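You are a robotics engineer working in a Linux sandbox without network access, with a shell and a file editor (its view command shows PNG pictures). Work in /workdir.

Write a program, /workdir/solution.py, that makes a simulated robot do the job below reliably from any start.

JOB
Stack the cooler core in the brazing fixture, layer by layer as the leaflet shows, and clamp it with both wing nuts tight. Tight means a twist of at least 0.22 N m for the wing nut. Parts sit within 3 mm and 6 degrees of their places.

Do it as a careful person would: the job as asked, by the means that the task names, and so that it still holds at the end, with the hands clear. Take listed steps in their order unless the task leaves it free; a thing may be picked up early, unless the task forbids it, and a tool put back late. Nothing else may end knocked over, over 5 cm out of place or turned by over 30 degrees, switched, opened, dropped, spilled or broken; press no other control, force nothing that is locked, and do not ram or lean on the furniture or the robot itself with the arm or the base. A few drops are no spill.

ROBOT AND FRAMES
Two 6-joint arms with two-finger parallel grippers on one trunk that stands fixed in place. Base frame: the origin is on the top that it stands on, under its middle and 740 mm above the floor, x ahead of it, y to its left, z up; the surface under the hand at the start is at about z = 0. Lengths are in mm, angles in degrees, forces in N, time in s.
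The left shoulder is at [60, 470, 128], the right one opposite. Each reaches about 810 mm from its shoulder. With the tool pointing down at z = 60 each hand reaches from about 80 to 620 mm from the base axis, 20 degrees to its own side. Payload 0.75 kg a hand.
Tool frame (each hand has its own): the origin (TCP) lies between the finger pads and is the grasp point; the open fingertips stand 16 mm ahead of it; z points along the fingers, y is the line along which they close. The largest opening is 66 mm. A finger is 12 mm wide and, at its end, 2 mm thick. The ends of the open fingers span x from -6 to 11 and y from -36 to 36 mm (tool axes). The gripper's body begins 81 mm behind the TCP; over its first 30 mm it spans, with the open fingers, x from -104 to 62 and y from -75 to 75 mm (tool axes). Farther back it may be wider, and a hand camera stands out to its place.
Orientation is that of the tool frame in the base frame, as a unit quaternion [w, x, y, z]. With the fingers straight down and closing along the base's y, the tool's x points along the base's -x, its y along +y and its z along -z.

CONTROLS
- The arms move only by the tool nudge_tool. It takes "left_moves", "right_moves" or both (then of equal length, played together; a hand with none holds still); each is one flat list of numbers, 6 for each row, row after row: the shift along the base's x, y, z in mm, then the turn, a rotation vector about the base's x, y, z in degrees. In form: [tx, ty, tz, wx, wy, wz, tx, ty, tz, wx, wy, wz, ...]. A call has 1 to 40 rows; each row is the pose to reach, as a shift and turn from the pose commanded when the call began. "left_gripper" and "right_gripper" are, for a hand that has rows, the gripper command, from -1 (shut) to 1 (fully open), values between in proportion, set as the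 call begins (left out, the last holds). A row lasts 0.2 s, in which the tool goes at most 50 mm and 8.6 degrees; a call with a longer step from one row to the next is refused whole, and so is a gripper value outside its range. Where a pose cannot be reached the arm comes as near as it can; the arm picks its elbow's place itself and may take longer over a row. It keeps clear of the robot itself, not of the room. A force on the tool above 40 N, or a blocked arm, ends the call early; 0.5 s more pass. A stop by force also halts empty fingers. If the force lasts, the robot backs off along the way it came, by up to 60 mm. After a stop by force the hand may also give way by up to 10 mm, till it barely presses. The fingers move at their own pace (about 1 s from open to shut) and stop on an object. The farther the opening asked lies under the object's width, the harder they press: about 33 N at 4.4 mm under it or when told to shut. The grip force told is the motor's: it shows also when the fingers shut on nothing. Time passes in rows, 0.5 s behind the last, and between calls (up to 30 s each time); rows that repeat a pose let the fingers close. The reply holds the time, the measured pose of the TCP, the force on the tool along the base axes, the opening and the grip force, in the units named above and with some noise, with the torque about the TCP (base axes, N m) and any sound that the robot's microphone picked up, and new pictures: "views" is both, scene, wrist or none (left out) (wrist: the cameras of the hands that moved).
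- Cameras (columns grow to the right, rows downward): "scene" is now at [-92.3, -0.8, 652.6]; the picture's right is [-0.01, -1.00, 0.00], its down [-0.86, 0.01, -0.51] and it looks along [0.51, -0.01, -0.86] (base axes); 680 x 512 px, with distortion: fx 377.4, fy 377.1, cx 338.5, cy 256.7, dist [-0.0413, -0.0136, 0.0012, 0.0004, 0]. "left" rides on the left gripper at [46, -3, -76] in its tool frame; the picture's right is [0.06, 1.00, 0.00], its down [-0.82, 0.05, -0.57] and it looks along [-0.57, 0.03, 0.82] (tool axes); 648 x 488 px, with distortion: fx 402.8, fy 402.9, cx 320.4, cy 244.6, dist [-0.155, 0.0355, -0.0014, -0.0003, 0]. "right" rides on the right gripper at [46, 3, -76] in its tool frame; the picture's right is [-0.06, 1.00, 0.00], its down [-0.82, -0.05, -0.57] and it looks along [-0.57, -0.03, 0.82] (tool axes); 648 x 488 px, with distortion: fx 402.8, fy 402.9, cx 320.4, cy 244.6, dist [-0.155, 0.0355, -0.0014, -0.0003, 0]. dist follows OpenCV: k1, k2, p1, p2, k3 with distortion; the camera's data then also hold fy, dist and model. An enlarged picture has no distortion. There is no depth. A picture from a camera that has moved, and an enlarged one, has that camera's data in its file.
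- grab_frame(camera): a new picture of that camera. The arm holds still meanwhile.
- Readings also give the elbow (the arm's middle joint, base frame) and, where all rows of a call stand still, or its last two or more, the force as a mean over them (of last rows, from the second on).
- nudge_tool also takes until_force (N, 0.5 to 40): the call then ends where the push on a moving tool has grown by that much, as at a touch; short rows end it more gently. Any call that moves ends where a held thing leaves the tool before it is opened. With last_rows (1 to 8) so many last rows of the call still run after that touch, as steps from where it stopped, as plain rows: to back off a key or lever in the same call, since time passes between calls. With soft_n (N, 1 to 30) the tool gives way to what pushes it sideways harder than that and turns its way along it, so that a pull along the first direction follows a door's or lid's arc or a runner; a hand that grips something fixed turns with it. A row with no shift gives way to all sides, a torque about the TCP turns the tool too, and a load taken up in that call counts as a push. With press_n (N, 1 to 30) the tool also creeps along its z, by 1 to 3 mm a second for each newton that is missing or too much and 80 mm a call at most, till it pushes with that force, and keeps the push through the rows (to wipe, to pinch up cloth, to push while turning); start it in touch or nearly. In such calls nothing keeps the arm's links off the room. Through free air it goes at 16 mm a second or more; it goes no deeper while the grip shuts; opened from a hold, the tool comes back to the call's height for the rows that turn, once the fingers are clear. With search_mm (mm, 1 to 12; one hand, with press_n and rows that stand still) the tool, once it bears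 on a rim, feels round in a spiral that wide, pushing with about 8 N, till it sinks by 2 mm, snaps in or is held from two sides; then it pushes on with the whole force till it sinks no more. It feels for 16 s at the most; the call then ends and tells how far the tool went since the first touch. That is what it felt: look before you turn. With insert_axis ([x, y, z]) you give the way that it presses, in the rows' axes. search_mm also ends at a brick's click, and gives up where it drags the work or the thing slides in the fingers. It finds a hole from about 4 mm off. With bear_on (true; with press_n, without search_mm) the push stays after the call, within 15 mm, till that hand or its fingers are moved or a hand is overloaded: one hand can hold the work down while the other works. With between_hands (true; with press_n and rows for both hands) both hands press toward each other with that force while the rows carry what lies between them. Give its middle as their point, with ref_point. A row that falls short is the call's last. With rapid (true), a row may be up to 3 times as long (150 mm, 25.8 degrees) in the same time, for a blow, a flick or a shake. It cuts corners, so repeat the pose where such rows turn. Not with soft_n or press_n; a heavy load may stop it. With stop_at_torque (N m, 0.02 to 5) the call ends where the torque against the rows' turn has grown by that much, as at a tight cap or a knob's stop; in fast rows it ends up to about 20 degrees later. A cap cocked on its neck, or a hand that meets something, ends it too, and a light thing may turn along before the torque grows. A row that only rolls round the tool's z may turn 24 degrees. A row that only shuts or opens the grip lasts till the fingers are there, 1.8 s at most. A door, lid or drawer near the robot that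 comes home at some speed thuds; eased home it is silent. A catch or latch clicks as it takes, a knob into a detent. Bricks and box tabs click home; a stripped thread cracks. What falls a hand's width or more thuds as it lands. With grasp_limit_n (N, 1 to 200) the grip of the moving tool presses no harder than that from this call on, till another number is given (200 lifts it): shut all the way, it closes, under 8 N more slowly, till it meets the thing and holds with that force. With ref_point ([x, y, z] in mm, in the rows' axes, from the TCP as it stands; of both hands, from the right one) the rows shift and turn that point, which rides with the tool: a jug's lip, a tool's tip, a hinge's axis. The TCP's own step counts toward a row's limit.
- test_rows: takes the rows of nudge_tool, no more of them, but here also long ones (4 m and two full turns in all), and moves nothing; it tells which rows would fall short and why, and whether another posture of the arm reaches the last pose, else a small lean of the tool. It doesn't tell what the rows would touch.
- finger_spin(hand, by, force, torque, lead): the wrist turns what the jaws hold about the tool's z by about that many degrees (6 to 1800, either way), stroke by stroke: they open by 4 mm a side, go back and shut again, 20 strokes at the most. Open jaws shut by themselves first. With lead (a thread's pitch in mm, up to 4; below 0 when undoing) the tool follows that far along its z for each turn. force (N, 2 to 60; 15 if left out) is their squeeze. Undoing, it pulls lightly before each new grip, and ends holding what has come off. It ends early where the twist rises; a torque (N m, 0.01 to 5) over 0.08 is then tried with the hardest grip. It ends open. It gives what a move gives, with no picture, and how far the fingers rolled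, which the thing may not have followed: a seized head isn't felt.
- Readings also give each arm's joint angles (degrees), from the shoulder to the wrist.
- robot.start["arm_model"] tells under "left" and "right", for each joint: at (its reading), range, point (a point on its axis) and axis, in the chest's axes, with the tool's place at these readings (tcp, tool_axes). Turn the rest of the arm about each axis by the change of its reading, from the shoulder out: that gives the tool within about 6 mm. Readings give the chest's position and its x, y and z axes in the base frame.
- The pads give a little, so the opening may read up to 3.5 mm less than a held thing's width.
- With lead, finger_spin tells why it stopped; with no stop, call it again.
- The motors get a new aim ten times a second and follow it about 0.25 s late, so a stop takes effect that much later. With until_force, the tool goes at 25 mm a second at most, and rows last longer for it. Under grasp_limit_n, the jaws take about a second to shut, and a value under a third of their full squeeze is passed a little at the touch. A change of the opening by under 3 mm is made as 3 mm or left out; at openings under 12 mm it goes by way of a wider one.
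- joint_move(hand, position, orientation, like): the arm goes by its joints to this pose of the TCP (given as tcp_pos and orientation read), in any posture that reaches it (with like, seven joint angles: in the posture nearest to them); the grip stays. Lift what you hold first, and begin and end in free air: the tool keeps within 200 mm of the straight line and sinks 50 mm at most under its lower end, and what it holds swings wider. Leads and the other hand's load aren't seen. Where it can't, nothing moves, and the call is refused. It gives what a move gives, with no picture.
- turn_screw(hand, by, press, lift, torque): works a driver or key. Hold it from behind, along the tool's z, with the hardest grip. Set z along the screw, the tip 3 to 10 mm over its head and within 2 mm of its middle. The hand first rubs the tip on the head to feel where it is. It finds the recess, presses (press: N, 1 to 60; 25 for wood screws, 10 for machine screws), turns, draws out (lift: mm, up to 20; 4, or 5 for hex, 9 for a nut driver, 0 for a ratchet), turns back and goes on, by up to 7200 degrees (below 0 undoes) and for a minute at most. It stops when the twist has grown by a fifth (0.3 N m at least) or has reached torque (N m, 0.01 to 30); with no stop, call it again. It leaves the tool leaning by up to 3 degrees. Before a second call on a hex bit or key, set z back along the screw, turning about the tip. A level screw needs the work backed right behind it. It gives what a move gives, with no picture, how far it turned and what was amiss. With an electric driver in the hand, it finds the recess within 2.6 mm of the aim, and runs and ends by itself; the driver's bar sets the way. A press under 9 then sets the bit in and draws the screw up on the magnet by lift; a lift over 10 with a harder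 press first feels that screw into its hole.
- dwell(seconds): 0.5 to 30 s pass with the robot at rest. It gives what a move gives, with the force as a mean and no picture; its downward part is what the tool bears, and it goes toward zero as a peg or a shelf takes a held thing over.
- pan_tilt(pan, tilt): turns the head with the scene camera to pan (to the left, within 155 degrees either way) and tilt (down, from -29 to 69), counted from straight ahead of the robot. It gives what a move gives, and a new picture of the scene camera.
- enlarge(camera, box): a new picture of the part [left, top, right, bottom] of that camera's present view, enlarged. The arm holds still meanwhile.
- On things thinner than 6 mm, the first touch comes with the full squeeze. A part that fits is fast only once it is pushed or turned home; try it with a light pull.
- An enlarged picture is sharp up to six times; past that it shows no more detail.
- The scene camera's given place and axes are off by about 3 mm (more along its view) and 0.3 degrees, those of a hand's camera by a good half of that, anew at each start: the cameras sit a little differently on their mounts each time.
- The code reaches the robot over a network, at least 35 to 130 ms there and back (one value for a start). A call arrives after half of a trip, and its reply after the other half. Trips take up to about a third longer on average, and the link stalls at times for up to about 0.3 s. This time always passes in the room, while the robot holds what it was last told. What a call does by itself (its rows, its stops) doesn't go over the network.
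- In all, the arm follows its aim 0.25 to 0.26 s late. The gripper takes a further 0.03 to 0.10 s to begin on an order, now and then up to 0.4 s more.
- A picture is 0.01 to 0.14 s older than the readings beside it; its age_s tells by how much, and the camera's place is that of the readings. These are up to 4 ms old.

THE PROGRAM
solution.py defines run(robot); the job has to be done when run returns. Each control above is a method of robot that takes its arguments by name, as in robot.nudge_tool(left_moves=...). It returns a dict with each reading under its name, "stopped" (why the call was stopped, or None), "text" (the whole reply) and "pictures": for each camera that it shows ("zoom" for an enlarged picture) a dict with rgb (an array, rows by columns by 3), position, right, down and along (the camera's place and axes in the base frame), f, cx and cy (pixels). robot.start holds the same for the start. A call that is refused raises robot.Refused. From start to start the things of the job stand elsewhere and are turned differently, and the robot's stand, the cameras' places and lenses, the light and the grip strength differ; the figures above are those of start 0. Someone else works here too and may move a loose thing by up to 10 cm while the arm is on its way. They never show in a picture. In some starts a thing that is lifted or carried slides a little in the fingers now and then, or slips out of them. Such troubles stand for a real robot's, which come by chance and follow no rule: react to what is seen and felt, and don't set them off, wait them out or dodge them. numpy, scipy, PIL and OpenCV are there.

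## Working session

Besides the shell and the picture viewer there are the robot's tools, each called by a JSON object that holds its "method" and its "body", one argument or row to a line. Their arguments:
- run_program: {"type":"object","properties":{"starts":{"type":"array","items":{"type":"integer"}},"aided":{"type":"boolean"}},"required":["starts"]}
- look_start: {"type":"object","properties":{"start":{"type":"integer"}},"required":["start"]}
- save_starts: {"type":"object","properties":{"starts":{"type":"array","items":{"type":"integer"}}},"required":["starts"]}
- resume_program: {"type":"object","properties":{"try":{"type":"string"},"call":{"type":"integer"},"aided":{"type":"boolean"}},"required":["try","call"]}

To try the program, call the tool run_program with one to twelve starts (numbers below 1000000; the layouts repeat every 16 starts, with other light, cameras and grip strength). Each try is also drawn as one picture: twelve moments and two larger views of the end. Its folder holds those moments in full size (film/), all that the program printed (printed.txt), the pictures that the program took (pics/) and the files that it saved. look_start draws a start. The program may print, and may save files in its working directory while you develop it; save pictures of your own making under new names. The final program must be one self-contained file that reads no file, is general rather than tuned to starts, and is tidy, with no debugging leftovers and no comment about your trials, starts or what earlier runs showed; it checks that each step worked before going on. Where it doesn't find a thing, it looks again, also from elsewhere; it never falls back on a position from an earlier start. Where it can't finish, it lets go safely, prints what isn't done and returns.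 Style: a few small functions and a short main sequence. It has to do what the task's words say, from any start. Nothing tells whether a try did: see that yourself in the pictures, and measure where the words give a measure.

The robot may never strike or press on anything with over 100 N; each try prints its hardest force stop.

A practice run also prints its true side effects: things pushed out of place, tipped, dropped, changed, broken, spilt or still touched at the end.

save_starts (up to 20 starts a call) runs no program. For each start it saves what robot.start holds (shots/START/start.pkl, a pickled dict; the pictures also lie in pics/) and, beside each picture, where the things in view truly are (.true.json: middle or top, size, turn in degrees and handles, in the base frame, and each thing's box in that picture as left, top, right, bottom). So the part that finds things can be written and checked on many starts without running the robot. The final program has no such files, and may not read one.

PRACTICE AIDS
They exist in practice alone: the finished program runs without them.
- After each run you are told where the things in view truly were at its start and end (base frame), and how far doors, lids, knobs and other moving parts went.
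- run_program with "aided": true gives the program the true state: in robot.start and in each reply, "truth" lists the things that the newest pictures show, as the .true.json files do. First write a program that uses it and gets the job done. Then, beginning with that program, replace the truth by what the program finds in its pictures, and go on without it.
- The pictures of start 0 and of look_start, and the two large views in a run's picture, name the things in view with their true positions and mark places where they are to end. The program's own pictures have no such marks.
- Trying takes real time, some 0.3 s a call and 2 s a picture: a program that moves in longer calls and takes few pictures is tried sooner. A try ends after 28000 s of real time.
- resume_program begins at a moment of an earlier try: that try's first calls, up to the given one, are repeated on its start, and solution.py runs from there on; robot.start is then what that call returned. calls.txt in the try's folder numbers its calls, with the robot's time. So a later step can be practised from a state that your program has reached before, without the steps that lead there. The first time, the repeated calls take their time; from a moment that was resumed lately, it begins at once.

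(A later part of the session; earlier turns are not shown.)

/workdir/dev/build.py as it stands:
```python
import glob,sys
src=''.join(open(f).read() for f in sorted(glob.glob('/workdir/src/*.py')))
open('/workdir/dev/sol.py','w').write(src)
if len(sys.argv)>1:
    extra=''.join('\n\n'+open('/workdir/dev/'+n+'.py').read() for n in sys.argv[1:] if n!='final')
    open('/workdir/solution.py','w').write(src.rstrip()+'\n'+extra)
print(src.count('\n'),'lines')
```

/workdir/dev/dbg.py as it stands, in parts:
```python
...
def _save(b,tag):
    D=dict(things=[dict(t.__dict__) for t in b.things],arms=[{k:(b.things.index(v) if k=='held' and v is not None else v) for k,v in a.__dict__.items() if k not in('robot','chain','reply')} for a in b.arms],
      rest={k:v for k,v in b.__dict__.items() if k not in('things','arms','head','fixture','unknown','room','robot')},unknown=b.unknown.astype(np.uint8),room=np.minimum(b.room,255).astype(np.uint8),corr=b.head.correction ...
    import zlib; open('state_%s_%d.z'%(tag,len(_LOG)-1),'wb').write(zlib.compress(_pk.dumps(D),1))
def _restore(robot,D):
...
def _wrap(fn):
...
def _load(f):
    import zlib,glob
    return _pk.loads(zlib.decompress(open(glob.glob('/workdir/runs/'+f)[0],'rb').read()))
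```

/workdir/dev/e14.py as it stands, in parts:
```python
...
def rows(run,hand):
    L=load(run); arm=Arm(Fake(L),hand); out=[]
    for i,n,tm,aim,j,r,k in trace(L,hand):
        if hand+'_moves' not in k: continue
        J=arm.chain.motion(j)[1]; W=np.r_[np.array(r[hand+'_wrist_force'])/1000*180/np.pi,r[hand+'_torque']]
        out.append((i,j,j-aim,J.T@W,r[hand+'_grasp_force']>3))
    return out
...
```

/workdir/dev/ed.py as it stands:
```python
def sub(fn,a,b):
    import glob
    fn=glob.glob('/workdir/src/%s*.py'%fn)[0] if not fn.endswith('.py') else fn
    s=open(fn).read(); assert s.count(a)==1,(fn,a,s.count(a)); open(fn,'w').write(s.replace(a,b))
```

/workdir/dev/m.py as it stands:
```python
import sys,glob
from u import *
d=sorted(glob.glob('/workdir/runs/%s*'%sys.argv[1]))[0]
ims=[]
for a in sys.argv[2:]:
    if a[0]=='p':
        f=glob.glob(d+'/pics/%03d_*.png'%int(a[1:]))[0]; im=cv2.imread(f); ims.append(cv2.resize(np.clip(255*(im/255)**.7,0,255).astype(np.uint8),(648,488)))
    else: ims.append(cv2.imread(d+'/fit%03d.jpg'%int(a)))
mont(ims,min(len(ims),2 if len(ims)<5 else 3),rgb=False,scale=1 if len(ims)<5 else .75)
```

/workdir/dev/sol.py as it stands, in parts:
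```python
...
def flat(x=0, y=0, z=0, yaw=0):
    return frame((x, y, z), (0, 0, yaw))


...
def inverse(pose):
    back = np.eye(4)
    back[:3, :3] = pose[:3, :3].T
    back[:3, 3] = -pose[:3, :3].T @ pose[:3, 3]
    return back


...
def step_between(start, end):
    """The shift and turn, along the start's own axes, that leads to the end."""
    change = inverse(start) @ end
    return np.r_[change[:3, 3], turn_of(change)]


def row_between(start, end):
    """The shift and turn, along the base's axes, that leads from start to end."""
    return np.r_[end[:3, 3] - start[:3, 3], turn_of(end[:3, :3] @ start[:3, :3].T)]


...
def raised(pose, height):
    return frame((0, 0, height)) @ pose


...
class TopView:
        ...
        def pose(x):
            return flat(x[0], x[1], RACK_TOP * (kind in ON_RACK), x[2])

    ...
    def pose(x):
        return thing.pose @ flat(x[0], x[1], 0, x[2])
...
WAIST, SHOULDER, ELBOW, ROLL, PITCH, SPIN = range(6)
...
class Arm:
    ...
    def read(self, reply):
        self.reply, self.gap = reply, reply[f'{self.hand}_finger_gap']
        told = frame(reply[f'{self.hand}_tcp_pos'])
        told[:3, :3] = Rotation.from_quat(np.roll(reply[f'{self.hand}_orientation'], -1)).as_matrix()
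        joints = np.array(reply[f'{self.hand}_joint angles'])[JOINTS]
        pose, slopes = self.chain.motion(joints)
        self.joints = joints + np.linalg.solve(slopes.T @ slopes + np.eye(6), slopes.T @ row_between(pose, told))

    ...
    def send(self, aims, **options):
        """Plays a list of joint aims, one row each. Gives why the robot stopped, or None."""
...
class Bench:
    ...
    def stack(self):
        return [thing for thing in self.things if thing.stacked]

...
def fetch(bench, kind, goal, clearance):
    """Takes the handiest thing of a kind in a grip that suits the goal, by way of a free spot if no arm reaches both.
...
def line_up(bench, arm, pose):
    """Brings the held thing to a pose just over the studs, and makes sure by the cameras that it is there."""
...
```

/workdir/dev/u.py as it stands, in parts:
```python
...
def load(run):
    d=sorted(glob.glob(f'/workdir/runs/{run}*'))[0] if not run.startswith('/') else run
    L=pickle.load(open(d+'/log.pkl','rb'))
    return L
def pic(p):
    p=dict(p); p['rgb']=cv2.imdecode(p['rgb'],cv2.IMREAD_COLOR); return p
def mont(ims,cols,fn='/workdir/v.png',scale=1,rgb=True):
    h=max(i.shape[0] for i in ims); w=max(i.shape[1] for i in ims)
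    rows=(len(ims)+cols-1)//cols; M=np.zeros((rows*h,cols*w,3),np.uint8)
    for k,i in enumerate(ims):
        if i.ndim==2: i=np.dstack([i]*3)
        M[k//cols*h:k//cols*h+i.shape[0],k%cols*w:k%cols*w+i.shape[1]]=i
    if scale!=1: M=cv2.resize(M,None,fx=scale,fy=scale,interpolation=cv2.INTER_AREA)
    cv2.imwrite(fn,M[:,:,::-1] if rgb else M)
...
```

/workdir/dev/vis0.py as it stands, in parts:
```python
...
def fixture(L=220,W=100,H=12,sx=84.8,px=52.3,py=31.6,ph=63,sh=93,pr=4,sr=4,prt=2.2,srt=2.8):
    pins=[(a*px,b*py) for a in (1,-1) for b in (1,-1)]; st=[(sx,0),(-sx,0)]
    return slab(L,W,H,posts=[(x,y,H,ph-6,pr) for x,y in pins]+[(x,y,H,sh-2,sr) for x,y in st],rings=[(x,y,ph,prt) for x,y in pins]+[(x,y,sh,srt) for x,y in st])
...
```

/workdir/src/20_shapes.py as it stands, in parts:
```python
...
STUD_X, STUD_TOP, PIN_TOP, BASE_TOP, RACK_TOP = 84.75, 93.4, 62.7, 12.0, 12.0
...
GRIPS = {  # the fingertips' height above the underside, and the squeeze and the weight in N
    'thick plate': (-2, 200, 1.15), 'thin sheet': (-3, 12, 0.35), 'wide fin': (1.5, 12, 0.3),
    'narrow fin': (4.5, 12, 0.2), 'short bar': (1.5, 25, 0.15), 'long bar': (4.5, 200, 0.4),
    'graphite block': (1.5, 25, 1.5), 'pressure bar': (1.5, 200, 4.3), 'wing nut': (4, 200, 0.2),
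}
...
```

View /workdir/v.png

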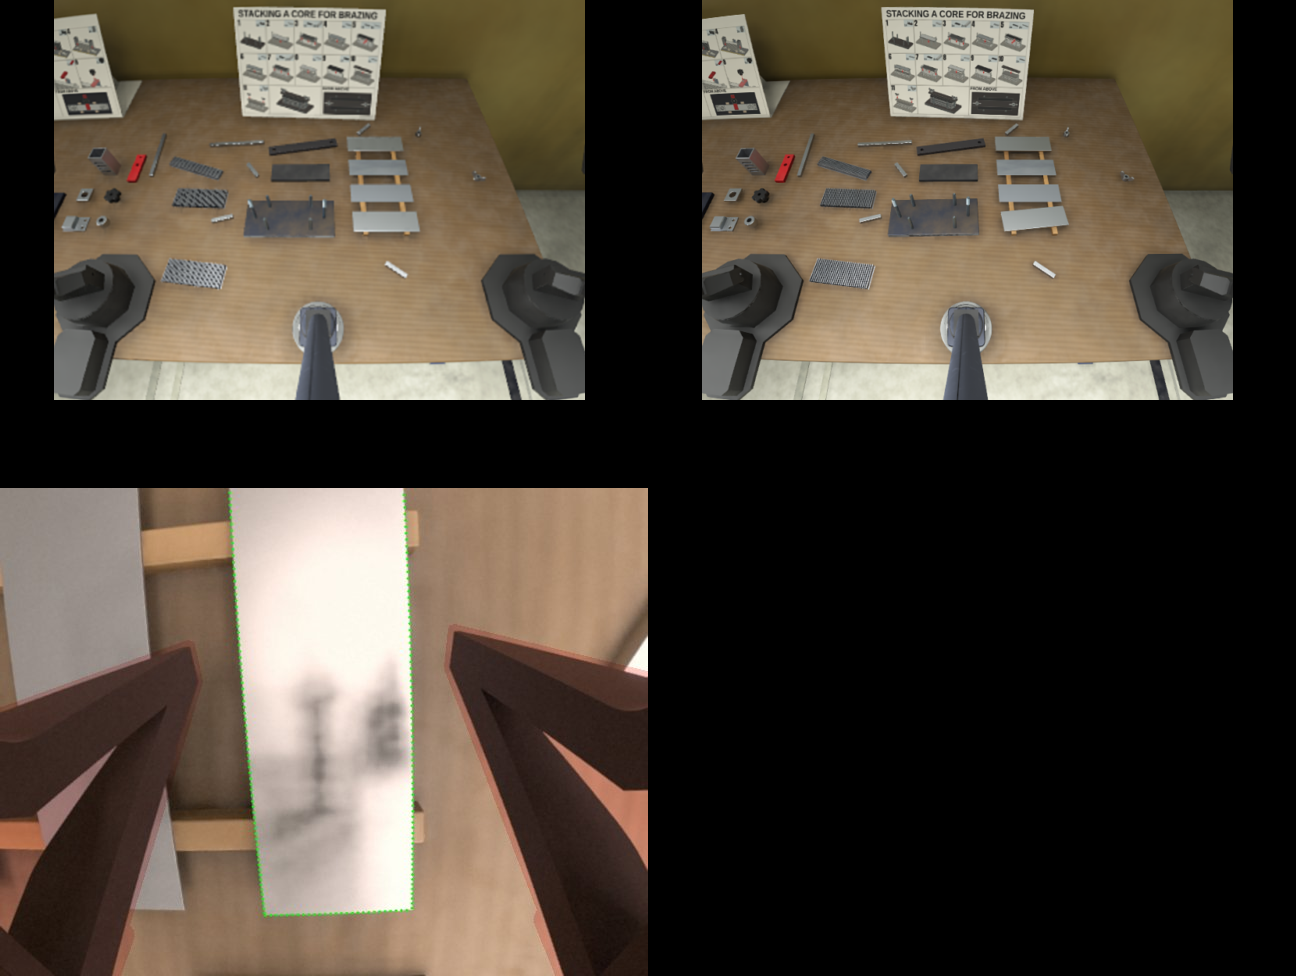

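```bash
cd /workdir; sed -n '/^== thick/,$p' runs/016_start7/trace.txt | grep -v take_bearings | sed 's/  */ /g' | cut -c1-110 | awk 'NR>14' | head -230
```

```text
 take right thick plate [ 437.2 -128.8 12. ] yaw 97 hold [-10. 0. 0.2] lean 25 @101 t238
 lower z42 [ 0.1 0.3 0.5 0.2 -0. 0.2] @105
 fit 27 @106 look_at/hand thick plate q 1.00/145 s 0.99 x [-0.4 0.2 -1. 0. -0.1 -0.1]
 top 16.0
 lower z11 [-0.6 -0.3 1.3 -0. 0. 0.1] @108
 trim z11 [-0.6 -0.3 1.3 -0. 0. 0.1] @108
 took gap 53.5 force 25.7 @111 t287
 fit 28 @115 check_grip/hand thick plate q 1.00/128 s 0.97 x [ 0.4 -0.1 0.1 0. -0.1 -0. ]
 trim z100 [-0. 0.3 0.3 0.2 -0.2 -0. ] @118
 fit 29 @119 check_grip/hand thick plate q 1.00/127 s 0.96 x [ 0.2 -0. 0. 0. -0. -0. ]
 fit 30 @120 check_aim/head thick plate q 1.00/128 s 1.00 x [-0.9 -0. -0. 0.1 0. -0.1]
 trim z100 [-0.1 0.1 -0. -0. -0.3 -0.1] @121
 lower z16 [ 0. -0.2 1.7 0. -0. 0.1] @123
 lower z15 [0.1 0.1 1.2 0. 0. 0.1] @124
 fit 31 @128 stack_part/head thick plate q 0.95/196 s 0.93 x [ 0.3 0.4 -0.1 -0.4 -0.1 -0.1]
== short bar @128 t321
 take left short bar [547.9 211.8 0. ] yaw -179 hold [0. 0. 1.5] lean 0 @128 t321
 lower z32 [-0.9 -1.2 -1.2 -0.1 0.1 -0.3] @136
 fit 33 @137 look_at/hand short bar q 0.63/91 s 0.63 x [-0.2 -0.5 -0.3 0. -0. 0.1]
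 top 9.7
 lower z1 [ 0.1 -0.6 0.9 -0.1 -0.1 0.1] @139
 trim z1 [ 0.1 -0.6 0.9 -0.1 -0.1 0.1] @139
 took gap 52.9 force 25.8 @142 t356
 fit 34 @145 check_grip/hand short bar q 0.89/84 s 0.03 x [ 0.6 0. -0.6 -0.1 -1.2 0.2]
 trim z102 [ 0.2 -0. 1.5 -0. -0. 0.1] @149
 fit 35 @150 check_grip/hand short bar q 0.89/83 s 0.01 x [ 0.2 0. -0.3 -0.1 -0.4 0.1]
 fit 36 @150 check_aim/hand fixture q 0.82/139 s 0.80 x [-0.4 -0.2 0. 0. -0. -0. ]
 trim z102 [ 0.4 -0.1 -0.8 -0.1 0.2 0.2] @152
 lower z24 [ 0.8 0.3 1.1 0. 0. -0. ] @153
 trim z24 [ 0.8 0.3 1.1 0. 0. -0. ] @153
 lower z21 [ 0.8 -1.6 0.3 -0.2 -0.1 -0. ] @154
 fit 37 @158 stack_part/head short bar q 0.93/77 s 0.92 x [ 0.9 0.6 0.1 -0.1 -0.1 0.1]
== wide fin @158 t386
 take left wide fin [159.8 265.1 0. ] yaw 177 hold [0. 0. 1.5] lean 0 @158 t386
 lower z32 [ 0.1 0.2 0.6 -0.1 -0.2 0.1] @162
 fit 39 @163 look_at/hand wide fin q 0.79/114 s 0.72 x [-6.2 1.4 1.4 0. -0. -0. ]
 lower z33 [ 0. 0.3 0.4 -0.1 -0.2 0.1] @164
 fit 40 @165 look_at/hand wide fin q 0.84/117 s 0.80 x [-0.4 -0.2 0.4 0. -0. 0. ]
 top 11.9
 lower z3 [-0.2 0. 0.8 -0.2 -0.1 -0.1] @167
 trim z3 [-0.2 0. 0.8 -0.2 -0.1 -0.1] @167
 took gap 53.5 force 10.2 @170 t408
 fit 41 @173 check_grip/hand wide fin q 0.58/130 s 0.49 x [ 1.5 -0.1 -0. -0. -0.4 0.1]
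 trim z101 [-0.3 -0.2 0.1 -0.1 0.1 -0.1] @174
 fit 42 @175 check_grip/hand wide fin q 0.76/127 s 0.64 x [-1.2 0. -0.3 -0. 0.8 0.1]
 fit 43 @176 check_aim/head wide fin q 0.69/176 s 0.64 x [-1.5 -0.3 0. 0.1 -0.3 0. ]
 trim z101 [ 0. -0.3 -0.1 -0.4 -0.2 0.1] @178
 fit 44 @179 check_grip/hand wide fin q 0.67/130 s 0.56 x [ 2.9 0.4 0.3 0. -0.4 0.1]
 fit 45 @180 check_aim/head wide fin q 0.70/177 s 0.68 x [ 3. -0.2 -0.5 0.1 0.6 -0. ]
 trim z102 [ 0.3 0.1 1.1 0. -0.1 0.1] @182
 fit 46 @183 check_grip/hand wide fin q 0.77/130 s 0.64 x [-1. 0.1 -0. -0.1 0.4 -0.2]
 fit 47 @184 check_aim/head wide fin q 0.68/177 s 0.52 x [ 1.9 -0. -0.5 0.1 0.2 0. ]
 trim z102 [-0.1 -0.3 0.7 0.8 -0. -0. ] @185
 lower z23 [-0. 0.3 0.2 -0. 0.1 -0.2] @186
 trim z23 [-0. 0.3 0.2 -0. 0.1 -0.2] @186
 lower z22 [ 0.1 1.3 1. 0. 0.2 -0.2] @187
 fit 48 @191 stack_part/head wide fin q 0.86/175 s 0.79 x [-0. 0.3 0.1 0.3 0. -0. ]
== short bar @191 t439
 take left short bar [429.8 -1.7 0. ] yaw 88 hold [0. 0. 1.9] lean 5 @191 t439
 lower z32 [-0.9 -0.3 0.7 -0. -0.1 -0.2] @196
 fit 50 @197 look_at/hand short bar q 0.71/89 s 0.51 x [-0.5 0. -0.3 -0. 0. -0.5]
 top 9.7
 lower z2 [-0.4 0.8 -0.7 0.3 0.1 -0.1] @199
 trim z2 [-0.4 0.8 -0.7 0.3 0.1 -0.1] @199
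 took gap 52.9 force 25.5 @202 t464
 fit 51 @204 check_grip/hand short bar q 0.85/83 s 0.01 x [-1. -0. -0.6 -0.1 0.8 0.1]
 trim z100 [ 0.8 -1.1 0.7 -0.6 -0.2 0.3] @209
 fit 52 @210 check_grip/hand short bar q 0.92/84 s 0.00 x [ 0.3 0. -1.2 -0. 0.3 0. ]
 fit 53 @210 check_aim/hand fixture q 0.90/135 s 0.86 x [ 0.8 0.3 0.2 -0. 0. -0.1]
 trim z102 [-0.1 -0.1 -0.1 -1. -0.1 -0.2] @212
 lower z34 [-0. 0.8 -0. 0.2 0. -0.1] @213
 trim z34 [-0. 0.8 -0. 0.2 0. -0.1] @213
 lower z33 [ 0. -0.8 0.4 -0. -0.2 -0.1] @214
 lower z20 [-0. -0.4 0.5 -0.1 0. 0.1] @215
 fit 54 @219 stack_part/head short bar q 0.98/83 s 0.97 x [ 0.6 0.3 -0. -0.2 -0.1 -0.1]
== thin sheet @219 t495
 take right thin sheet [ 268. -148.9 12. ] yaw 97 hold [ 0. 0. -2.6] lean 5 @219 t495
 lower z39 [0.1 0.5 0.3 0.2 0. 0.1] @226
 fit 56 @227 look_at/hand thin sheet q 1.00/132 s 0.99 x [ 0.4 -0.1 0.4 0. -0.1 -0. ]
 top 13.9
 lower z10 [ 0. -1.2 -0.1 -0.2 0. -0.1] @229
 trim z10 [ 0. -0.9 -0. -0.2 0. -0.1] @230
 took gap 53.5 force 10.0 @233 t524
 fit 57 @237 check_grip/hand thin sheet q 0.99/149 s 0.99 x [ 0.3 -0.1 -0.1 0. -0.2 -0.2]
 trim z96 [-0.4 -0. -0.8 -0.1 0. 0. ] @239
 fit 58 @240 check_grip/hand thin sheet q 1.00/149 s 0.99 x [ 0.4 0. -0. 0. 0.2 0. ]
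 fit 59 @241 check_aim/head thin sheet q 0.94/166 s 0.92 x [-0.3 -0. -0. -0.3 0. -0. ]
 trim z96 [ 0.1 -0.2 -3.5 0.1 0.1 0. ] @245
 lower z28 [-0.1 -0.1 0.6 -0. 0.1 0. ] @247
 lower z28 [-0. -0.1 1. 0.1 -0. 0. ] @248
 fit 60 @252 stack_part/head thin sheet q 0.85/207 s 0.50 x [-0.3 0.7 -0.1 -1.2 0.1 0.1]
== long bar @252 t561
 take left long bar [446.5 318.7 0. ] yaw 92 hold [0. 0. 4.5] lean 0 @252 t561
 lower z34 [ 0.8 -0.7 1.2 -0.1 -0.1 -0.3] @259
 fit 62 @260 look_at/hand long bar q 0.69/105 s 0.62 x [-0.6 -0.2 -0.2 0. 0. 0.1]
 top 9.8
 lower z4 [-0.3 0.4 -1.7 -0. 0.1 -0.3] @262
 trim z4 [-0.3 0.4 -1.7 -0. 0.1 -0.3] @262
 took gap 8.8 force 26.2 @265 t590
 fit 63 @269 check_grip/hand long bar q 0.93/109 s 0.94 x [ 0.4 0. 0.2 0. 0.5 -0.1]
 trim z101 [ 0.3 -0.3 0.2 0.1 0. -0.3] @270
 fit 64 @271 check_grip/hand long bar q 0.97/111 s 0.94 x [ 0.4 -0. 0.1 0. 0.3 -0. ]
 fit 65 @272 check_aim/head long bar q 0.95/117 s 0.94 x [-0.9 -0.1 -0.6 0.1 -0.7 -0. ]
 trim z102 [ 0.4 0.3 -0.3 -0.3 -0.1 -0.1] @274
 lower z35 [-0.7 0.6 -0.7 0.1 0.1 -0.1] @275
 trim z35 [-0.7 0.6 -0.7 0.1 0.1 -0.1] @275
 lower z32 [-0.6 0.3 -0.4 0.1 0.1 0.2] @276
 fit 66 @280 stack_part/head long bar q 0.79/197 s 0.78 x [-0.5 -0.3 -0. 0.3 -0. 0.1]
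== narrow fin @280 t619
 take left narrow fin [400.5 296.7 0. ] yaw 92 hold [0. 0. 4.5] lean 0 @280 t619
 lower z34 [ 0.2 -0.4 0.2 0. 0.1 0.1] @285
 fit 68 @286 look_at/hand narrow fin q 0.64/113 s 0.61 x [ 0.4 -0.6 -0.1 0. 0. 0.8]
 top 9.9
 lower z4 [-0.7 0.1 -0.4 0.1 0.1 0.2] @288
 trim z4 [-0.7 0.1 -0.4 0.1 0.1 0.2] @288
 took gap 32.0 force 9.7 @291 t644
 fit 69 @295 check_grip/hand narrow fin q 0.70/136 s 0.68 x [-1. -1. -0.8 0. -0.8 -0.5]
 trim z104 [-0.1 -0.3 -0.8 -0. 0. -0.2] @297
 fit 70 @298 check_grip/hand narrow fin q 0.86/136 s 0.51 x [ 1.7 -0.1 -1. -0. 0.4 -0.4]
 fit 71 @299 check_aim/head narrow fin q 0.60/134 s 0.58 x [-2. 0.6 0.7 -0. -0.5 -0. ]
 trim z104 [ 0.4 0.3 0.1 -0.2 0.3 0.2] @301
 fit 72 @302 check_grip/hand narrow fin q 0.66/131 s 0.51 x [ 1. -0.7 0. -0. 0.4 -0. ]
 fit 73 @303 check_aim/head narrow fin q 0.83/137 s 0.77 x [-0.8 -0.2 0.2 0.3 0.1 -0.1]
 trim z104 [-0. 0.5 0.9 0.5 -0.1 0.1] @307
 lower z39 [-0.1 -0.4 1.2 -0.1 -0. -0.1] @308
 trim z39 [-0.1 -0.4 1.2 -0.1 -0. -0.1] @308
 lower z39 [-2.8 -1.3 1.5 0. 0.2 -0.2] @309
 fit 74 @313 stack_part/head narrow fin q 0.96/209 s 0.73 x [-0.4 -2.6 -0.3 -1.1 0. 0.6]
== long bar @313 t683
 take left long bar [529.7 326.6 0. ] yaw 120 hold [0. 0. 4.5] lean 0 @313 t683
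 lower z34 [ 0.4 0. -0.5 -0.1 0.1 0.1] @318
 fit 76 @319 look_at/hand long bar q 0.54/105 s 0.52 x [-0.4 0.2 -0. -0. 0. -0. ]
 top 10.0
 lower z4 [ 0.5 -0.3 1.1 0. -0.2 0. ] @321
 trim z4 [ 0.5 -0.3 1.1 0. -0.2 0. ] @321
 took gap 8.8 force 26.3 @324 t708
 fit 77 @328 check_grip/hand long bar q 0.79/107 s 0.70 x [ 0.2 -0. -0.4 0. 0.2 0.2]
 trim z105 [0.4 0.2 0.2 0.2 0. 0.2] @330
 fit 78 @331 check_grip/hand long bar q 0.83/107 s 0.74 x [ 0.3 0.1 -0.4 -0. -0. -0. ]
 fit 79 @332 check_aim/head long bar q 0.98/119 s 0.98 x [-0.3 -0.1 0.2 0.3 0.2 0. ]
 trim z105 [ 1.1 -1.1 0.4 -0. -0.4 0. ] @336
 lower z49 [-1.4 1.2 0.4 0. 0.1 -0.1] @337
 trim z49 [-0.1 -0.2 0.5 -0.4 -0.3 0. ] @338
 lower z48 [ 0.7 -0. 1.2 -0.2 -0.2 -0.1] @339
 lower z39 [ 0.6 0.8 0.7 -0.1 -0.2 -0.1] @340
 fit 80 @344 stack_part/head long bar q 0.93/187 s 0.92 x [-1.3 0.7 0.2 0.4 0.2 -0. ]
== thin sheet @344 t747
 take right thin sheet [ 352.5 -139.1 12. ] yaw 97 hold [ 0. 0. -2.6] lean 5 @344 t747
 lower z39 [-1.5 -0. 1.4 0.1 0.2 -0. ] @351
 fit 82 @352 look_at/hand thin sheet q 1.00/132 s 0.99 x [ 0.2 -0.3 0.1 0. -0. -0. ]
 top 13.6
 lower z10 [-1.2 0.1 0.8 -0. 0.1 0. ] @354
 trim z10 [-0.5 0.2 0.9 -0.1 -0.1 -0. ] @355
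 took gap 53.5 force 10.1 @358 t778
 fit 83 @362 check_grip/hand thin sheet q 0.98/147 s 0.98 x [ 0.6 -0.1 -0.3 -0. -0.1 -0.1]
 trim z97 [-0. 0.3 1.4 0. -0.2 -0. ] @363
 fit 84 @364 check_grip/hand thin sheet q 1.00/147 s 0.99 x [ 0.2 0. -0.1 -0. 0.1 0. ]
 fit 85 @365 check_aim/head thin sheet q 0.91/175 s 0.88 x [-0.2 -0.6 -0.1 0.1 -0.1 0.1]
 trim z97 [-0.1 -0.4 0.8 -0.1 -0.5 0.1] @369
 lower z40 [-0.8 -0.2 1.9 0.1 -0.2 0.1] @370
 lower z40 [-0.4 0.6 -0.2 0.2 0.1 -0.1] @373
 fit 86 @377 stack_part/head thin sheet q 1.00/194 s 1.00 x [-0.2 0.3 0.2 -0. 0.1 -0.2]
== short bar @377 t814
 take right short bar [ 323.3 -364.1 0. ] yaw 59 hold [0. 0. 1.5] lean 0 @377 t814
 lower z32 [ 0.9 0.2 3.7 0.3 -0.6 0.4] @381
 fit 88 @382 look_at/hand short bar q 0.70/86 s 0.67 x [ 0.5 0.4 -0.4 0. 0. -0.1]
 top 9.6
 lower z1 [ 0.4 -0.1 -0.4 -0. -0.1 0.1] @385
 trim z1 [ 0.4 -0.1 -0.4 -0. -0.1 0.1] @385
 took gap 52.9 force 25.9 @388 t839
 fit 89 @391 check_grip/hand short bar q 0.81/80 s 0.01 x [ 0.9 0. -0.3 -0.1 -1.4 0.2]
 trim z100 [-0. 0.1 0.9 0.3 0.2 0. ] @393
 fit 90 @394 check_grip/hand short bar q 0.84/80 s 0.00 x [ 0.2 0. -0.3 -0. -0.1 0. ]
 fit 91 @394 check_aim/hand fixture q 0.91/122 s 0.88 x [-0.5 -0.1 0.1 -0. -0. -0. ]
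 trim z101 [0.1 0.6 1. 0.4 0.1 0.1] @398
 lower z45 [-0.3 1.6 1.6 0.2 -0.2 0.1] @399
 trim z45 [ 0.2 0.6 1.2 0. -0.3 -0.1] @400
 lower z42 [ 0.6 -0.2 0.9 -0. -0.1 -0.1] @401
 fit 92 @405 stack_part/head short bar q 0.86/45 s 0.59 x [-0.6 -0.4 -0.1 0. -0. -0.3]
== wide fin @405 t872
 take left wide fin [322.3 294.6 0. ] yaw 83 hold [0. 0. 1.5] lean 0 @405 t872
 lower z32 [-1.2 0.7 0.2 0.1 0.1 -0.3] @412
 fit 94 @413 look_at/hand wide fin q 0.88/115 s 0.84 x [-3.6 -0.7 1.3 0. -0. -0.8]
 top 11.3
 lower z3 [-1.1 1.4 0.1 0.1 0. -0.3] @415
 trim z3 [-0. -0.4 -0. -0.4 -0.2 0. ] @416
 took gap 53.3 force 12.4 @419 t902
 fit 95 @423 check_grip/hand wide fin q 0.73/127 s 0.62 x [ 0.4 -0. -0.6 -0. 0.6 -0.1]
 trim z101 [-0.1 0.4 -0.2 0.2 -0. -0.1] @424
 fit 96 @425 check_grip/hand wide fin q 0.78/128 s 0.67 x [ 0.1 -0. -0. -0. 0.1 -0. ]
 fit 97 @426 check_aim/head wide fin q 0.71/176 s 0.50 x [ 2.2 0.1 -0.6 0. 0.3 0. ]
 trim z101 [ 0. 0.2 0.7 0.9 -0.1 -0. ] @429
 fit 98 @430 check_grip/hand wide fin q 0.77/130 s 0.70 x [-0.3 -0.1 0.5 -0.1 -0.2 -0.1]
 fit 99 @431 check_aim/head wide fin q 0.71/178 s 0.53 x [ 0.2 -0.1 -0.4 0.2 -0.1 0.1]
 trim z101 [-0.2 0.2 1.1 0.6 -0.2 -0.2] @432
 lower z45 [-0.7 0.1 0.2 -0.1 -0.1 -0.3] @433
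 trim z45 [-0.7 0.1 0.2 -0.1 -0.1 -0.3] @433
 lower z44 [ 0.1 0.7 -1.2 0.3 0.1 -0.1] @434
 fit 100 @438 stack_part/head wide fin q 0.82/159 s 0.81 x [0.5 0.1 0.3 0.2 0. 0.1]
== short bar @438 t934
 take right short bar [ 284.5 -291. 0. ] yaw 142 hold [0. 0. 1.5] lean 0 @438 t934
 lower z31 [ 0.4 0.6 2. 0.3 -0.4 0.1] @445
 fit 102 @446 look_at/hand short bar q 0.74/87 s 0.69 x [-0.4 -0.3 -0.3 0. 0. -0.3]
 top 9.7
 lower z1 [ 0.3 -0.8 0.1 -0.1 0.1 -0.2] @448
 trim z1 [ 0.3 -0.8 0.1 -0.1 0.1 -0.2] @448
 took gap 52.9 force 26.2 @451 t966
 lower z31 [ 1.1 -0.5 0.1 -0.1 -0.1 -0.1] @454
 lower z1 [-0.1 -0.2 0.6 0. 0.1 0.1] @455
 take left short bar [139.9 -0.2 0. ] yaw 0 hold [0. 0. 1.5] lean 0 @458 t987
 lower z32 [ 0.4 1.5 -4.3 0.6 0. 0. ] @465
 fit 104 @466 look_at/hand short bar q 0.59/93 s 0.57 x [ 0.5 -0.6 -0.4 -0. -0. 0.1]
 top 9.6
 lower z1 [ 0. 0.1 0.2 0.1 -0.1 -0.1] @468
 trim z1 [ 0. 0.1 0.2 0.1 -0.1 -0.1] @468
 took gap 52.9 force 25.7 @471 t1019
 fit 105 @474 check_grip/hand short bar q 0.95/83 s 0.01 x [-0. 0. -0.5 0.1 -0.2 -0.2]
 trim z101 [-0.2 0.2 0.5 -0.2 -0. 0.2] @476
 fit 106 @477 check_grip/hand short bar q 0.99/83 s 0.00 x [ 0.6 0. -0.6 0. -1.5 0. ]
 fit 107 @477 check_aim/hand fixture q 0.89/253 s 0.90 x [ 0.1 0.1 0.1 0. 0. -0.2]
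 trim z101 [-0.1 -0.3 -0.3 -0.5 0.5 -0. ] @480
 lower z57 [ 0.2 0.6 -0.3 0. 0.1 0. ] @481
 trim z57 [ 0.2 0.6 -0.3 0. 0.1 0. ] @481
 lower z56 [ 0.5 -2. 0.5 -0.2 -0.1 -0.1] @482
 lower z43 [ 0.3 -1.9 0.8 -0.5 -0.1 -0.2] @483
 fit 108 @487 stack_part/head short bar q 0.96/79 s 0.96 x [ 0.6 0.2 -0. -0.1 0. -0.3]
== thick plate @487 t1048
 take right thick plate [ 183.2 -157.6 12. ] yaw 97 hold [ 0. 0. -1.6] lean 5 @487 t1048
 lower z40 [ 1.1 0.2 -0.1 -0.1 0. -0.3] @494
 fit 110 @495 look_at/hand thick plate q 1.00/132 s 0.99 x [ 0.4 -0.2 -0.5 0. -0.1 -0. ]
```

```bash
cd /workdir; sed -n '/^== thick/,$p' runs/016_start7/trace.txt | grep -v take_bearings | sed 's/  */ /g' | cut -c1-110 | awk 'NR<=14 || NR>245'; cd dev; cat > p2.py <<'E'
from ed import sub
sub('70',"planned = bench.fixture.pose @ flat(x, y, level + 4)","planned = bench.fixture.pose @ flat(x, y, level + 4 - min(GRIPS[kind][0], 0))")
sub('50','''            rows = np.concatenate([row_between(start, self.chain.pose(aim)) for aim in part])
            self.read(self.robot.nudge_tool(**{f'{self.hand}_moves': rows.tolist()}, **options))
''','''            rows = np.array([row_between(start, self.chain.pose(aim)) for aim in part])
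            for before, turn in zip(rows[:, 3:], rows[1:, 3:]):
                if np.linalg.norm(turn - before) > 180:
                    turn -= 360 * turn / np.linalg.norm(turn)
            self.read(self.robot.nudge_tool(**{f'{self.hand}_moves': rows.ravel().tolist()}, **options))
''')
sub('50','''    def set_gap(self''','''    def roll(self, angle, pace, **options):
        """Waits for the jaws, then turns the wrist alone about the tool's z. Gives why the robot stopped, or None."""
        turns = np.r_[0, 0, np.linspace(0, angle, int(np.ceil(abs(angle) / pace)) + 1), angle]
        return self.send(list(self.aim + np.outer(turns * self.chain.sense, np.arange(6) == SPIN)), **options)

    def set_gap(self''')
sub('50','''np.add(model['tcp'], chest))
''','''np.add(model['tcp'], chest))
        self.sense = np.sign(self.axes[SPIN] @ self.tool[:3, 2])
''')
sub('50',"step_between(start, pose)[5] * np.sign(self.axes[SPIN] @ self.tool[:3, 2])","step_between(start, pose)[5] * self.sense")
E
python3 p2.py; cat > x5.py <<'E'
def _exp(robot):
    bench=_restore(robot,_load('016_start7/state_end_*.z'))
    for a in bench.arms: a.read(robot.start)
    for t in bench.stack(): print(t.kind,step_between(bench.fixture.pose,t.pose))
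    goal=bench.fixture.pose@flat(-STUD_X,0,STUD_TOP,90)
    arm,entry=fetch(bench,'wing nut',goal,8)
    line_up(bench,arm,raised(entry,6))
    print('spin',arm.joints,step_between(entry,arm.pose@arm.grip),(inverse(arm.grip))[:3,3])
    _save(bench,'nut')
run=_wrap(_exp)
E
python3 build.py dbg x5
```

```text
== thick plate @71 t151
 take right thick plate [ 437. -129. 12.] yaw 97 hold [-10. 0. 0.2] lean 25 @71 t151
 lower z42 [-0.3 1.9 -0.2 0.3 0. 0.1] @74
 fit 24 @75 look_at/hand thick plate q 1.00/146 s 0.99 x [ 0.6 -0. -0.9 0. -0.1 -0.1]
 top 16.1
 lower z11 [-0.7 0.2 -2. -0. 0.1 0. ] @77
 trim z11 [-0.7 0.2 -2. -0. 0.1 0. ] @77
 took gap 53.5 force 25.4 @80 t193
 fit 25 @84 check_grip/hand thick plate q 1.00/121 s 0.00 x [ 0. -0.1 -0.2 0. -0.2 0.1]
TROUBLE @84 t206 the thick plate does not show between the fingers
 lower z40 [-1.2 -0.2 1.7 -0.1 0.2 0.2] @88
 lower z10 [ 0.3 0.2 0.1 -0.1 0. 0. ] @89
survey @101 t238 missing []
== thick plate @101 t238
 lower z10 [-0.1 -1. -0.2 -0.2 0.1 -0.2] @497
 trim z10 [ 0.5 -0.5 0.2 -0. 0.1 -0. ] @499
 took gap 53.5 force 25.3 @502 t1079
 fit 111 @506 check_grip/hand thick plate q 0.99/147 s 0.98 x [ 0.4 -0.1 0.2 0. -0.3 -0. ]
 trim z97 [-0.6 -0.9 -1.4 -0.3 0.3 0. ] @511
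 fit 112 @512 check_grip/hand thick plate q 0.97/147 s 0.96 x [ 0.1 0. 0. -0. 0.1 -0. ]
 fit 113 @513 check_aim/head thick plate q 1.00/169 s 1.00 x [-1.1 -0.3 0.1 -0. -0. -0. ]
 trim z97 [-0.1 -0. -1.4 -0.2 0.4 0. ] @513
 lower z51 [-0.2 -0.3 -0.3 -0.2 0.2 -0. ] @516
 lower z51 [ 0.1 0.8 1.4 0.2 -0. -0.1] @517
 fit 114 @521 stack_part/head thick plate q 0.98/193 s 0.98 x [ 0.6 -0.5 -0.2 -0.7 0.1 -0. ]
== graphite block @521 t1113
 take left graphite block [377.8 108.9 0. ] yaw 77 hold [0. 0. 1.5] lean 0 @521 t1113
 lower z32 [ 0.6 -1.3 -0.9 -0.1 -0.1 0. ] @528
 fit 116 @529 look_at/hand graphite block q 0.99/130 s 0.99 x [ 0.4 0.5 -0.7 -0. 0.1 -0.4]
 top 9.3
 lower z1 [-0.6 0.5 -0.4 0.1 0.1 0.1] @531
 trim z1 [-0.6 0.5 -0.4 0.1 0.1 0.1] @531
 took gap 53.5 force 25.6 @534 t1144
 fit 117 @538 check_grip/hand graphite block q 0.96/144 s 0.80 x [-0.8 0. 0.8 0. 0.1 0.3]
 trim z99 [ 0.3 -0.2 0.9 0.1 -0.1 0.1] @539
 fit 118 @540 check_grip/hand graphite block q 1.00/143 s 0.99 x [-0.2 0. 0. -0.1 0. -0. ]
 fit 119 @541 check_aim/head graphite block q 0.99/177 s 0.99 x [-0. -0.1 -0. -0.1 0.1 -0. ]
 trim z99 [-0.5 0.7 -0.5 0.5 0.3 0.2] @545
 lower z59 [-0. -0.3 1.2 0. 0. 0.1] @546
 lower z56 [-0.5 0.3 0.6 -0.2 0. 0.1] @547
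 fit 120 @551 stack_part/head graphite block q 0.99/203 s 0.98 x [-0.5 -0.8 -0.1 -0.2 0.1 0.2]
== pressure bar @551 t1174
 take left pressure bar [488. 91.9 0. ] yaw 91 hold [0. 0. 1.5] lean 0 @551 t1174
 lower z32 [-1.8 0.2 -2.3 0.1 0.4 -0.2] @556
 fit 122 @557 look_at/hand pressure bar q 0.99/149 s 0.98 x [ 0.5 0.7 -0.4 -0. 0. 0. ]
 top 9.6
 lower z1 [-1.1 0.4 -0.9 0.1 0.1 -0.1] @559
 trim z1 [ 0.1 -0.2 -0.7 -0.1 -0.2 -0.1] @560
 took gap 27.9 force 26.4 @563 t1200
 fit 123 @567 check_grip/hand pressure bar q 1.00/168 s 0.98 x [-0.2 -0.1 -0.2 0. -0.1 0.1]
 trim z100 [-0.2 0.6 0.3 0.2 0.2 0.1] @572
 fit 124 @573 check_grip/hand pressure bar q 0.95/166 s 0.93 x [-0.1 -0. 0. -0.1 -0. -0. ]
 fit 125 @574 check_aim/head pressure bar q 1.00/209 s 0.99 x [-0.4 -0.2 0.2 -0. 0.3 -0.1]
 trim z99 [-0.4 -0.4 0.5 0.1 0.1 -0.1] @575
 fit 126 @576 check_grip/hand pressure bar q 0.97/167 s 0.96 x [ 0.3 0.2 -0.1 -0. -0.3 0.1]
 fit 127 @577 check_aim/head pressure bar q 1.00/209 s 0.99 x [-0.2 -0. 0.1 -0. 0.3 -0.1]
 trim z99 [-0.1 0.2 0.5 0.1 0.3 -0.1] @577
 lower z69 [-0.2 -0.5 -1.2 0.1 0.1 -0.1] @578
 trim z69 [-0.2 -0.5 -1.2 0.1 0.1 -0.1] @578
 lower z66 [-0.4 -0.2 -0.7 -0.1 0.1 -0.1] @579
 fit 128 @583 stack_part/head pressure bar q 0.97/246 s 0.97 x [-0.2 -0.5 -0.4 0.2 -0.1 -0.2]
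1310 lines
```

{"method": "resume_program", "body": {
  "try": "016_start7",
  "call": 586
}}

```text
start 7: the program ran to its end; ended at 1283 s after 17 calls; force stops 0; side effects: bp nut0 is still touched; picture: runs/017_start7/film.png
truly, at the start (base frame, mm): thick side plate middle [436.0, -130.0, 15.0], turned -83.0 degrees; short bar middle [284.0, -291.0, 5.0], turned 142.0 degrees; short bar middle [323.0, -364.0, 5.0], turned -121.0 degrees; wide fin middle [322.0, 294.0, 5.0], turned -98.0 degrees; thin parting sheet middle [352.0, -139.0, 13.0], turned -83.0 degrees; long bar middle [529.0, 326.0, 5.0], turned 120.0 degrees; long bar middle [446.0, 318.0, 5.0], turned 92.0 degrees; narrow fin middle [400.0, 296.0, 5.0], turned -88.0 degrees; thin parting sheet middle [268.0, -149.0, 13.0], turned -83.0 degrees; short bar middle [429.0, -2.0, 5.0], turned 88.0 degrees; short bar middle [547.0, 211.0, 5.0], turned 2.0 degrees; wide fin middle [160.0, 264.0, 5.0], turned -3.0 degrees; thick side plate middle [183.0, -159.0, 15.0], turned -83.0 degrees; graphite block middle [377.0, 108.0, 5.0], turned -103.0 degrees; pressure bar middle [487.0, 91.0, 5.0], turned -89.0 degrees; wing nut middle [559.0, -355.0, 10.0], turned 47.0 degrees
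truly, at the end (base frame, mm): thick side plate middle [261.0, 70.0, 14.0], turned 90.0 degrees; short bar middle [261.0, -6.0, 45.0], turned 90.0 degrees; wide fin middle [260.0, 69.0, 44.0], turned 90.0 degrees; thin parting sheet middle [261.0, 70.0, 39.0], turned 90.0 degrees; long bar middle [237.0, 71.0, 33.0], turned -90.0 degrees; long bar middle [282.0, 71.0, 33.0], turned -89.0 degrees; narrow fin middle [261.0, 70.0, 33.0], turned 91.0 degrees; thin parting sheet middle [260.0, 69.0, 28.0], turned 90.0 degrees; short bar middle [260.0, 146.0, 22.0], turned 90.0 degrees; short bar middle [261.0, -5.0, 22.0], turned 90.0 degrees; wide fin middle [260.0, 69.0, 22.0], turned 90.0 degrees; thick side plate middle [260.0, 69.0, 52.0], turned 90.0 degrees; graphite block middle [260.0, 71.0, 59.0], turned 90.0 degrees; pressure bar middle [260.0, 70.0, 69.0], turned 90.0 degrees; wing nut middle [141.0, 0.0, 10.0], turned -90.0 degrees; wing nut middle [559.0, -306.0, 10.0], turned -170.0 degrees
long bar [-0.5 21.2 28.5  0.3 -0.   0.1]
graphite block [-0.5 -0.8 54.9 -0.2  0.1  0.2]
long bar [ -1.3 -22.8  28.7   0.4   0.2  -0. ]
pressure bar [-0.2 -0.5 64.6  0.2 -0.1 -0.2]
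wide fin [ 3.   0.3 17.1  0.3  0.  -0. ]
wide fin [ 3.5  0.1 40.3  0.2  0.   0.1]
narrow fin [-0.4  0.4 28.2 -1.1  0.   0.6]
thick plate [ 0.3  0.4 11.9 -0.4 -0.1 -0.1]
thick plate [ 0.6 -0.5 49.8 -0.7  0.1 -0. ]
thin sheet [-0.3  0.7 26.9 -1.2  0.1  0.1]
thin sheet [-0.2  0.3 38.7 -0.   0.1 -0.2]
short bar [75.4  0.6 17.1 -0.1 -0.1  0.1]
short bar [73.9 -0.4 39.9  0.  -0.  -0.3]
short bar [-75.9   0.3  17.   -0.2  -0.1  -0.1]
short bar [-75.9   0.2  40.   -0.1   0.   -0.3]
_Rec(robot))
         ~~^^^^^^^^^^^^^
  File "solution.py", line 1402, in _exp
    arm,entry=fetch(bench,'wing nut',goal,8)
              ~~~~~^^^^^^^^^^^^^^^^^^^^^^^^^
  File "solution.py", line 1215, in fetch
    set_down(bench, arm, end)
    ~~~~~~~~^^^^^^^^^^^^^^^^^
  File "solution.py", line 1190, in set_down
    lower(arm, goal)
    ~~~~~^^^^^^^^^^^
  File "solution.py", line 1355, in g
    r=fn(*a,**k)
  File "solution.py", line 1094, in lower
    raise Trouble(f'the {arm.hand} hand met something {short:.0f} mm too early')
<run_path>.Trouble: the right hand met something 2 mm too early

calls 18 real 23 s
```

```bash
cd /workdir; cat runs/017_start7/trace.txt | head -12 | cut -c1-130; cd dev; python3 m.py 016_start7 39 40 43 48
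```

```text
 take right wing nut [ 561.2 -356.1    0. ] yaw 136 hold [-4.1  0.   4. ] lean 0 @0 t1241
  fit 1 @3 take_bearings q 0.82/166 s 0.78 x [-0.1 -0.1 -0.1  0.  -0.  -0. ]
  lower z34 [ 0.4 -0.1  1.9  0.1 -0.3 -0.3] @4
  fit 2 @5 look_at/hand wing nut q 0.91/104 s 0.84 x [ 0.7  0.  -0.2 -0.  -0.   0.8]
  top 19.8
  lower z4 [-0.5  0.1  0.7  0.1 -0.2 -0.3] @7
  trim z4 [-0.5  0.1  0.7  0.1 -0.2 -0.3] @7
 took gap 38.5 force 25.8 @10 t1264
  lower z35 [ 0.5  1.2  2.2  0.3 -0.  -0.3] @13
Traceback (most recent call last):
  File "solution.py", line 1386, in run
    try: fn(_Rec(robot))
```

View /workdir/v.png

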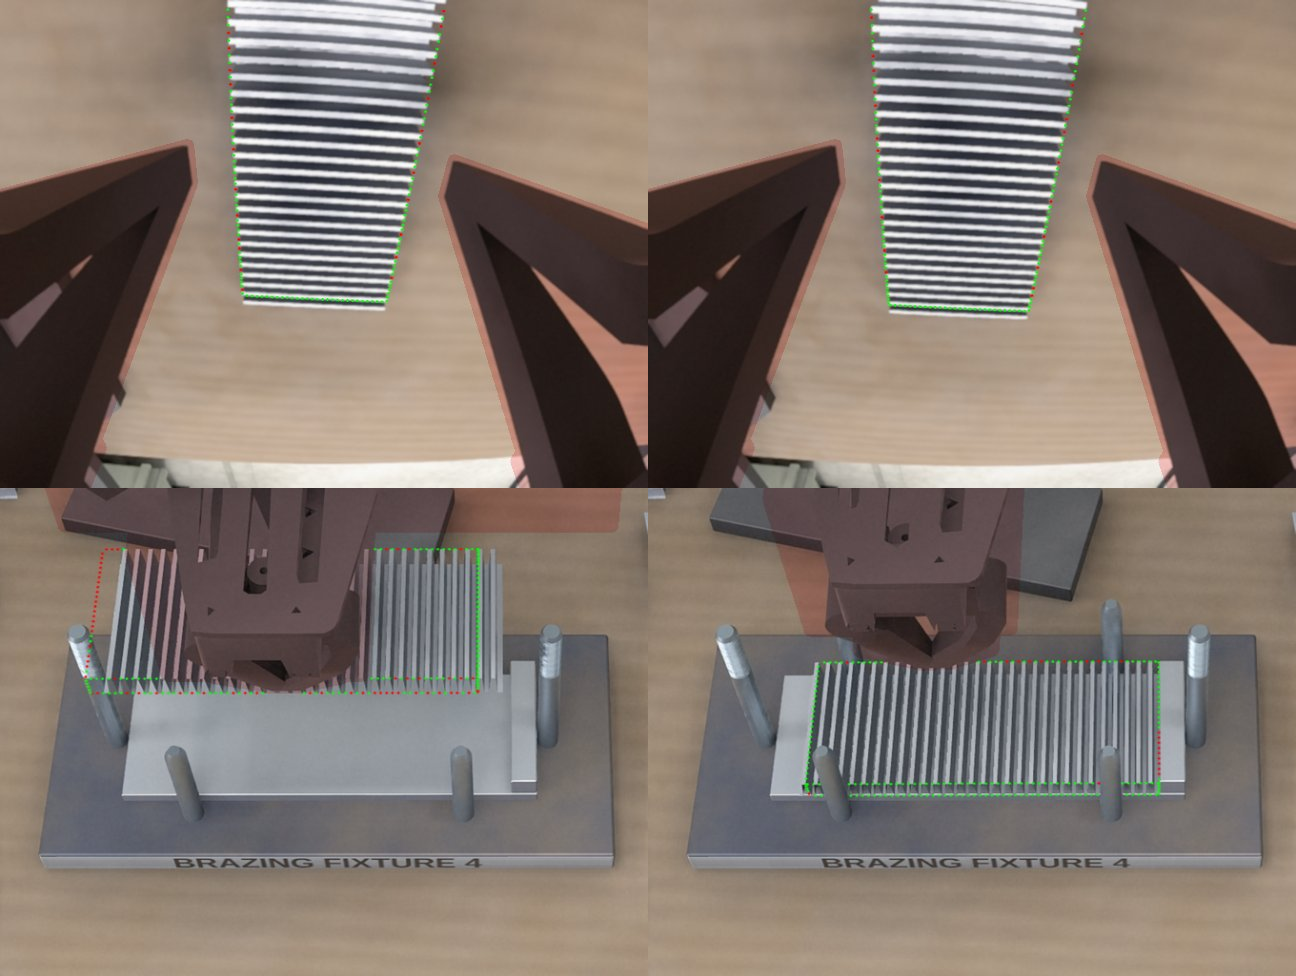

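```bash
cd /workdir/dev; python3 - <<'E'
from d import *
L=load('016_start7')
def im(i,box,s):
    p=L[i][2]['pictures']; a=pic(list(p.values())[0])['rgb'][box[1]:box[3],box[0]:box[2]]
    return cv2.resize(np.clip(255*(a/255)**.7,0,255).astype(np.uint8),None,fx=s,fy=s,interpolation=cv2.INTER_CUBIC)
mont([im(176,(420,40,580,230),4)[:600],im(191,(110,220,270,340),4),im(299,(0,0,680,512),1),im(313,(100,160,260,320),4)[:600]],2,'/workdir/v.png')
print([ (t['name'],t['size']) for t in __import__('json').load(open(glob.glob('/workdir/shots/*/pics/*scene*.true.json')[0]))['things'] if 'fin' in t['name']] if 0 else '')
E
```

```text
(no output)
```

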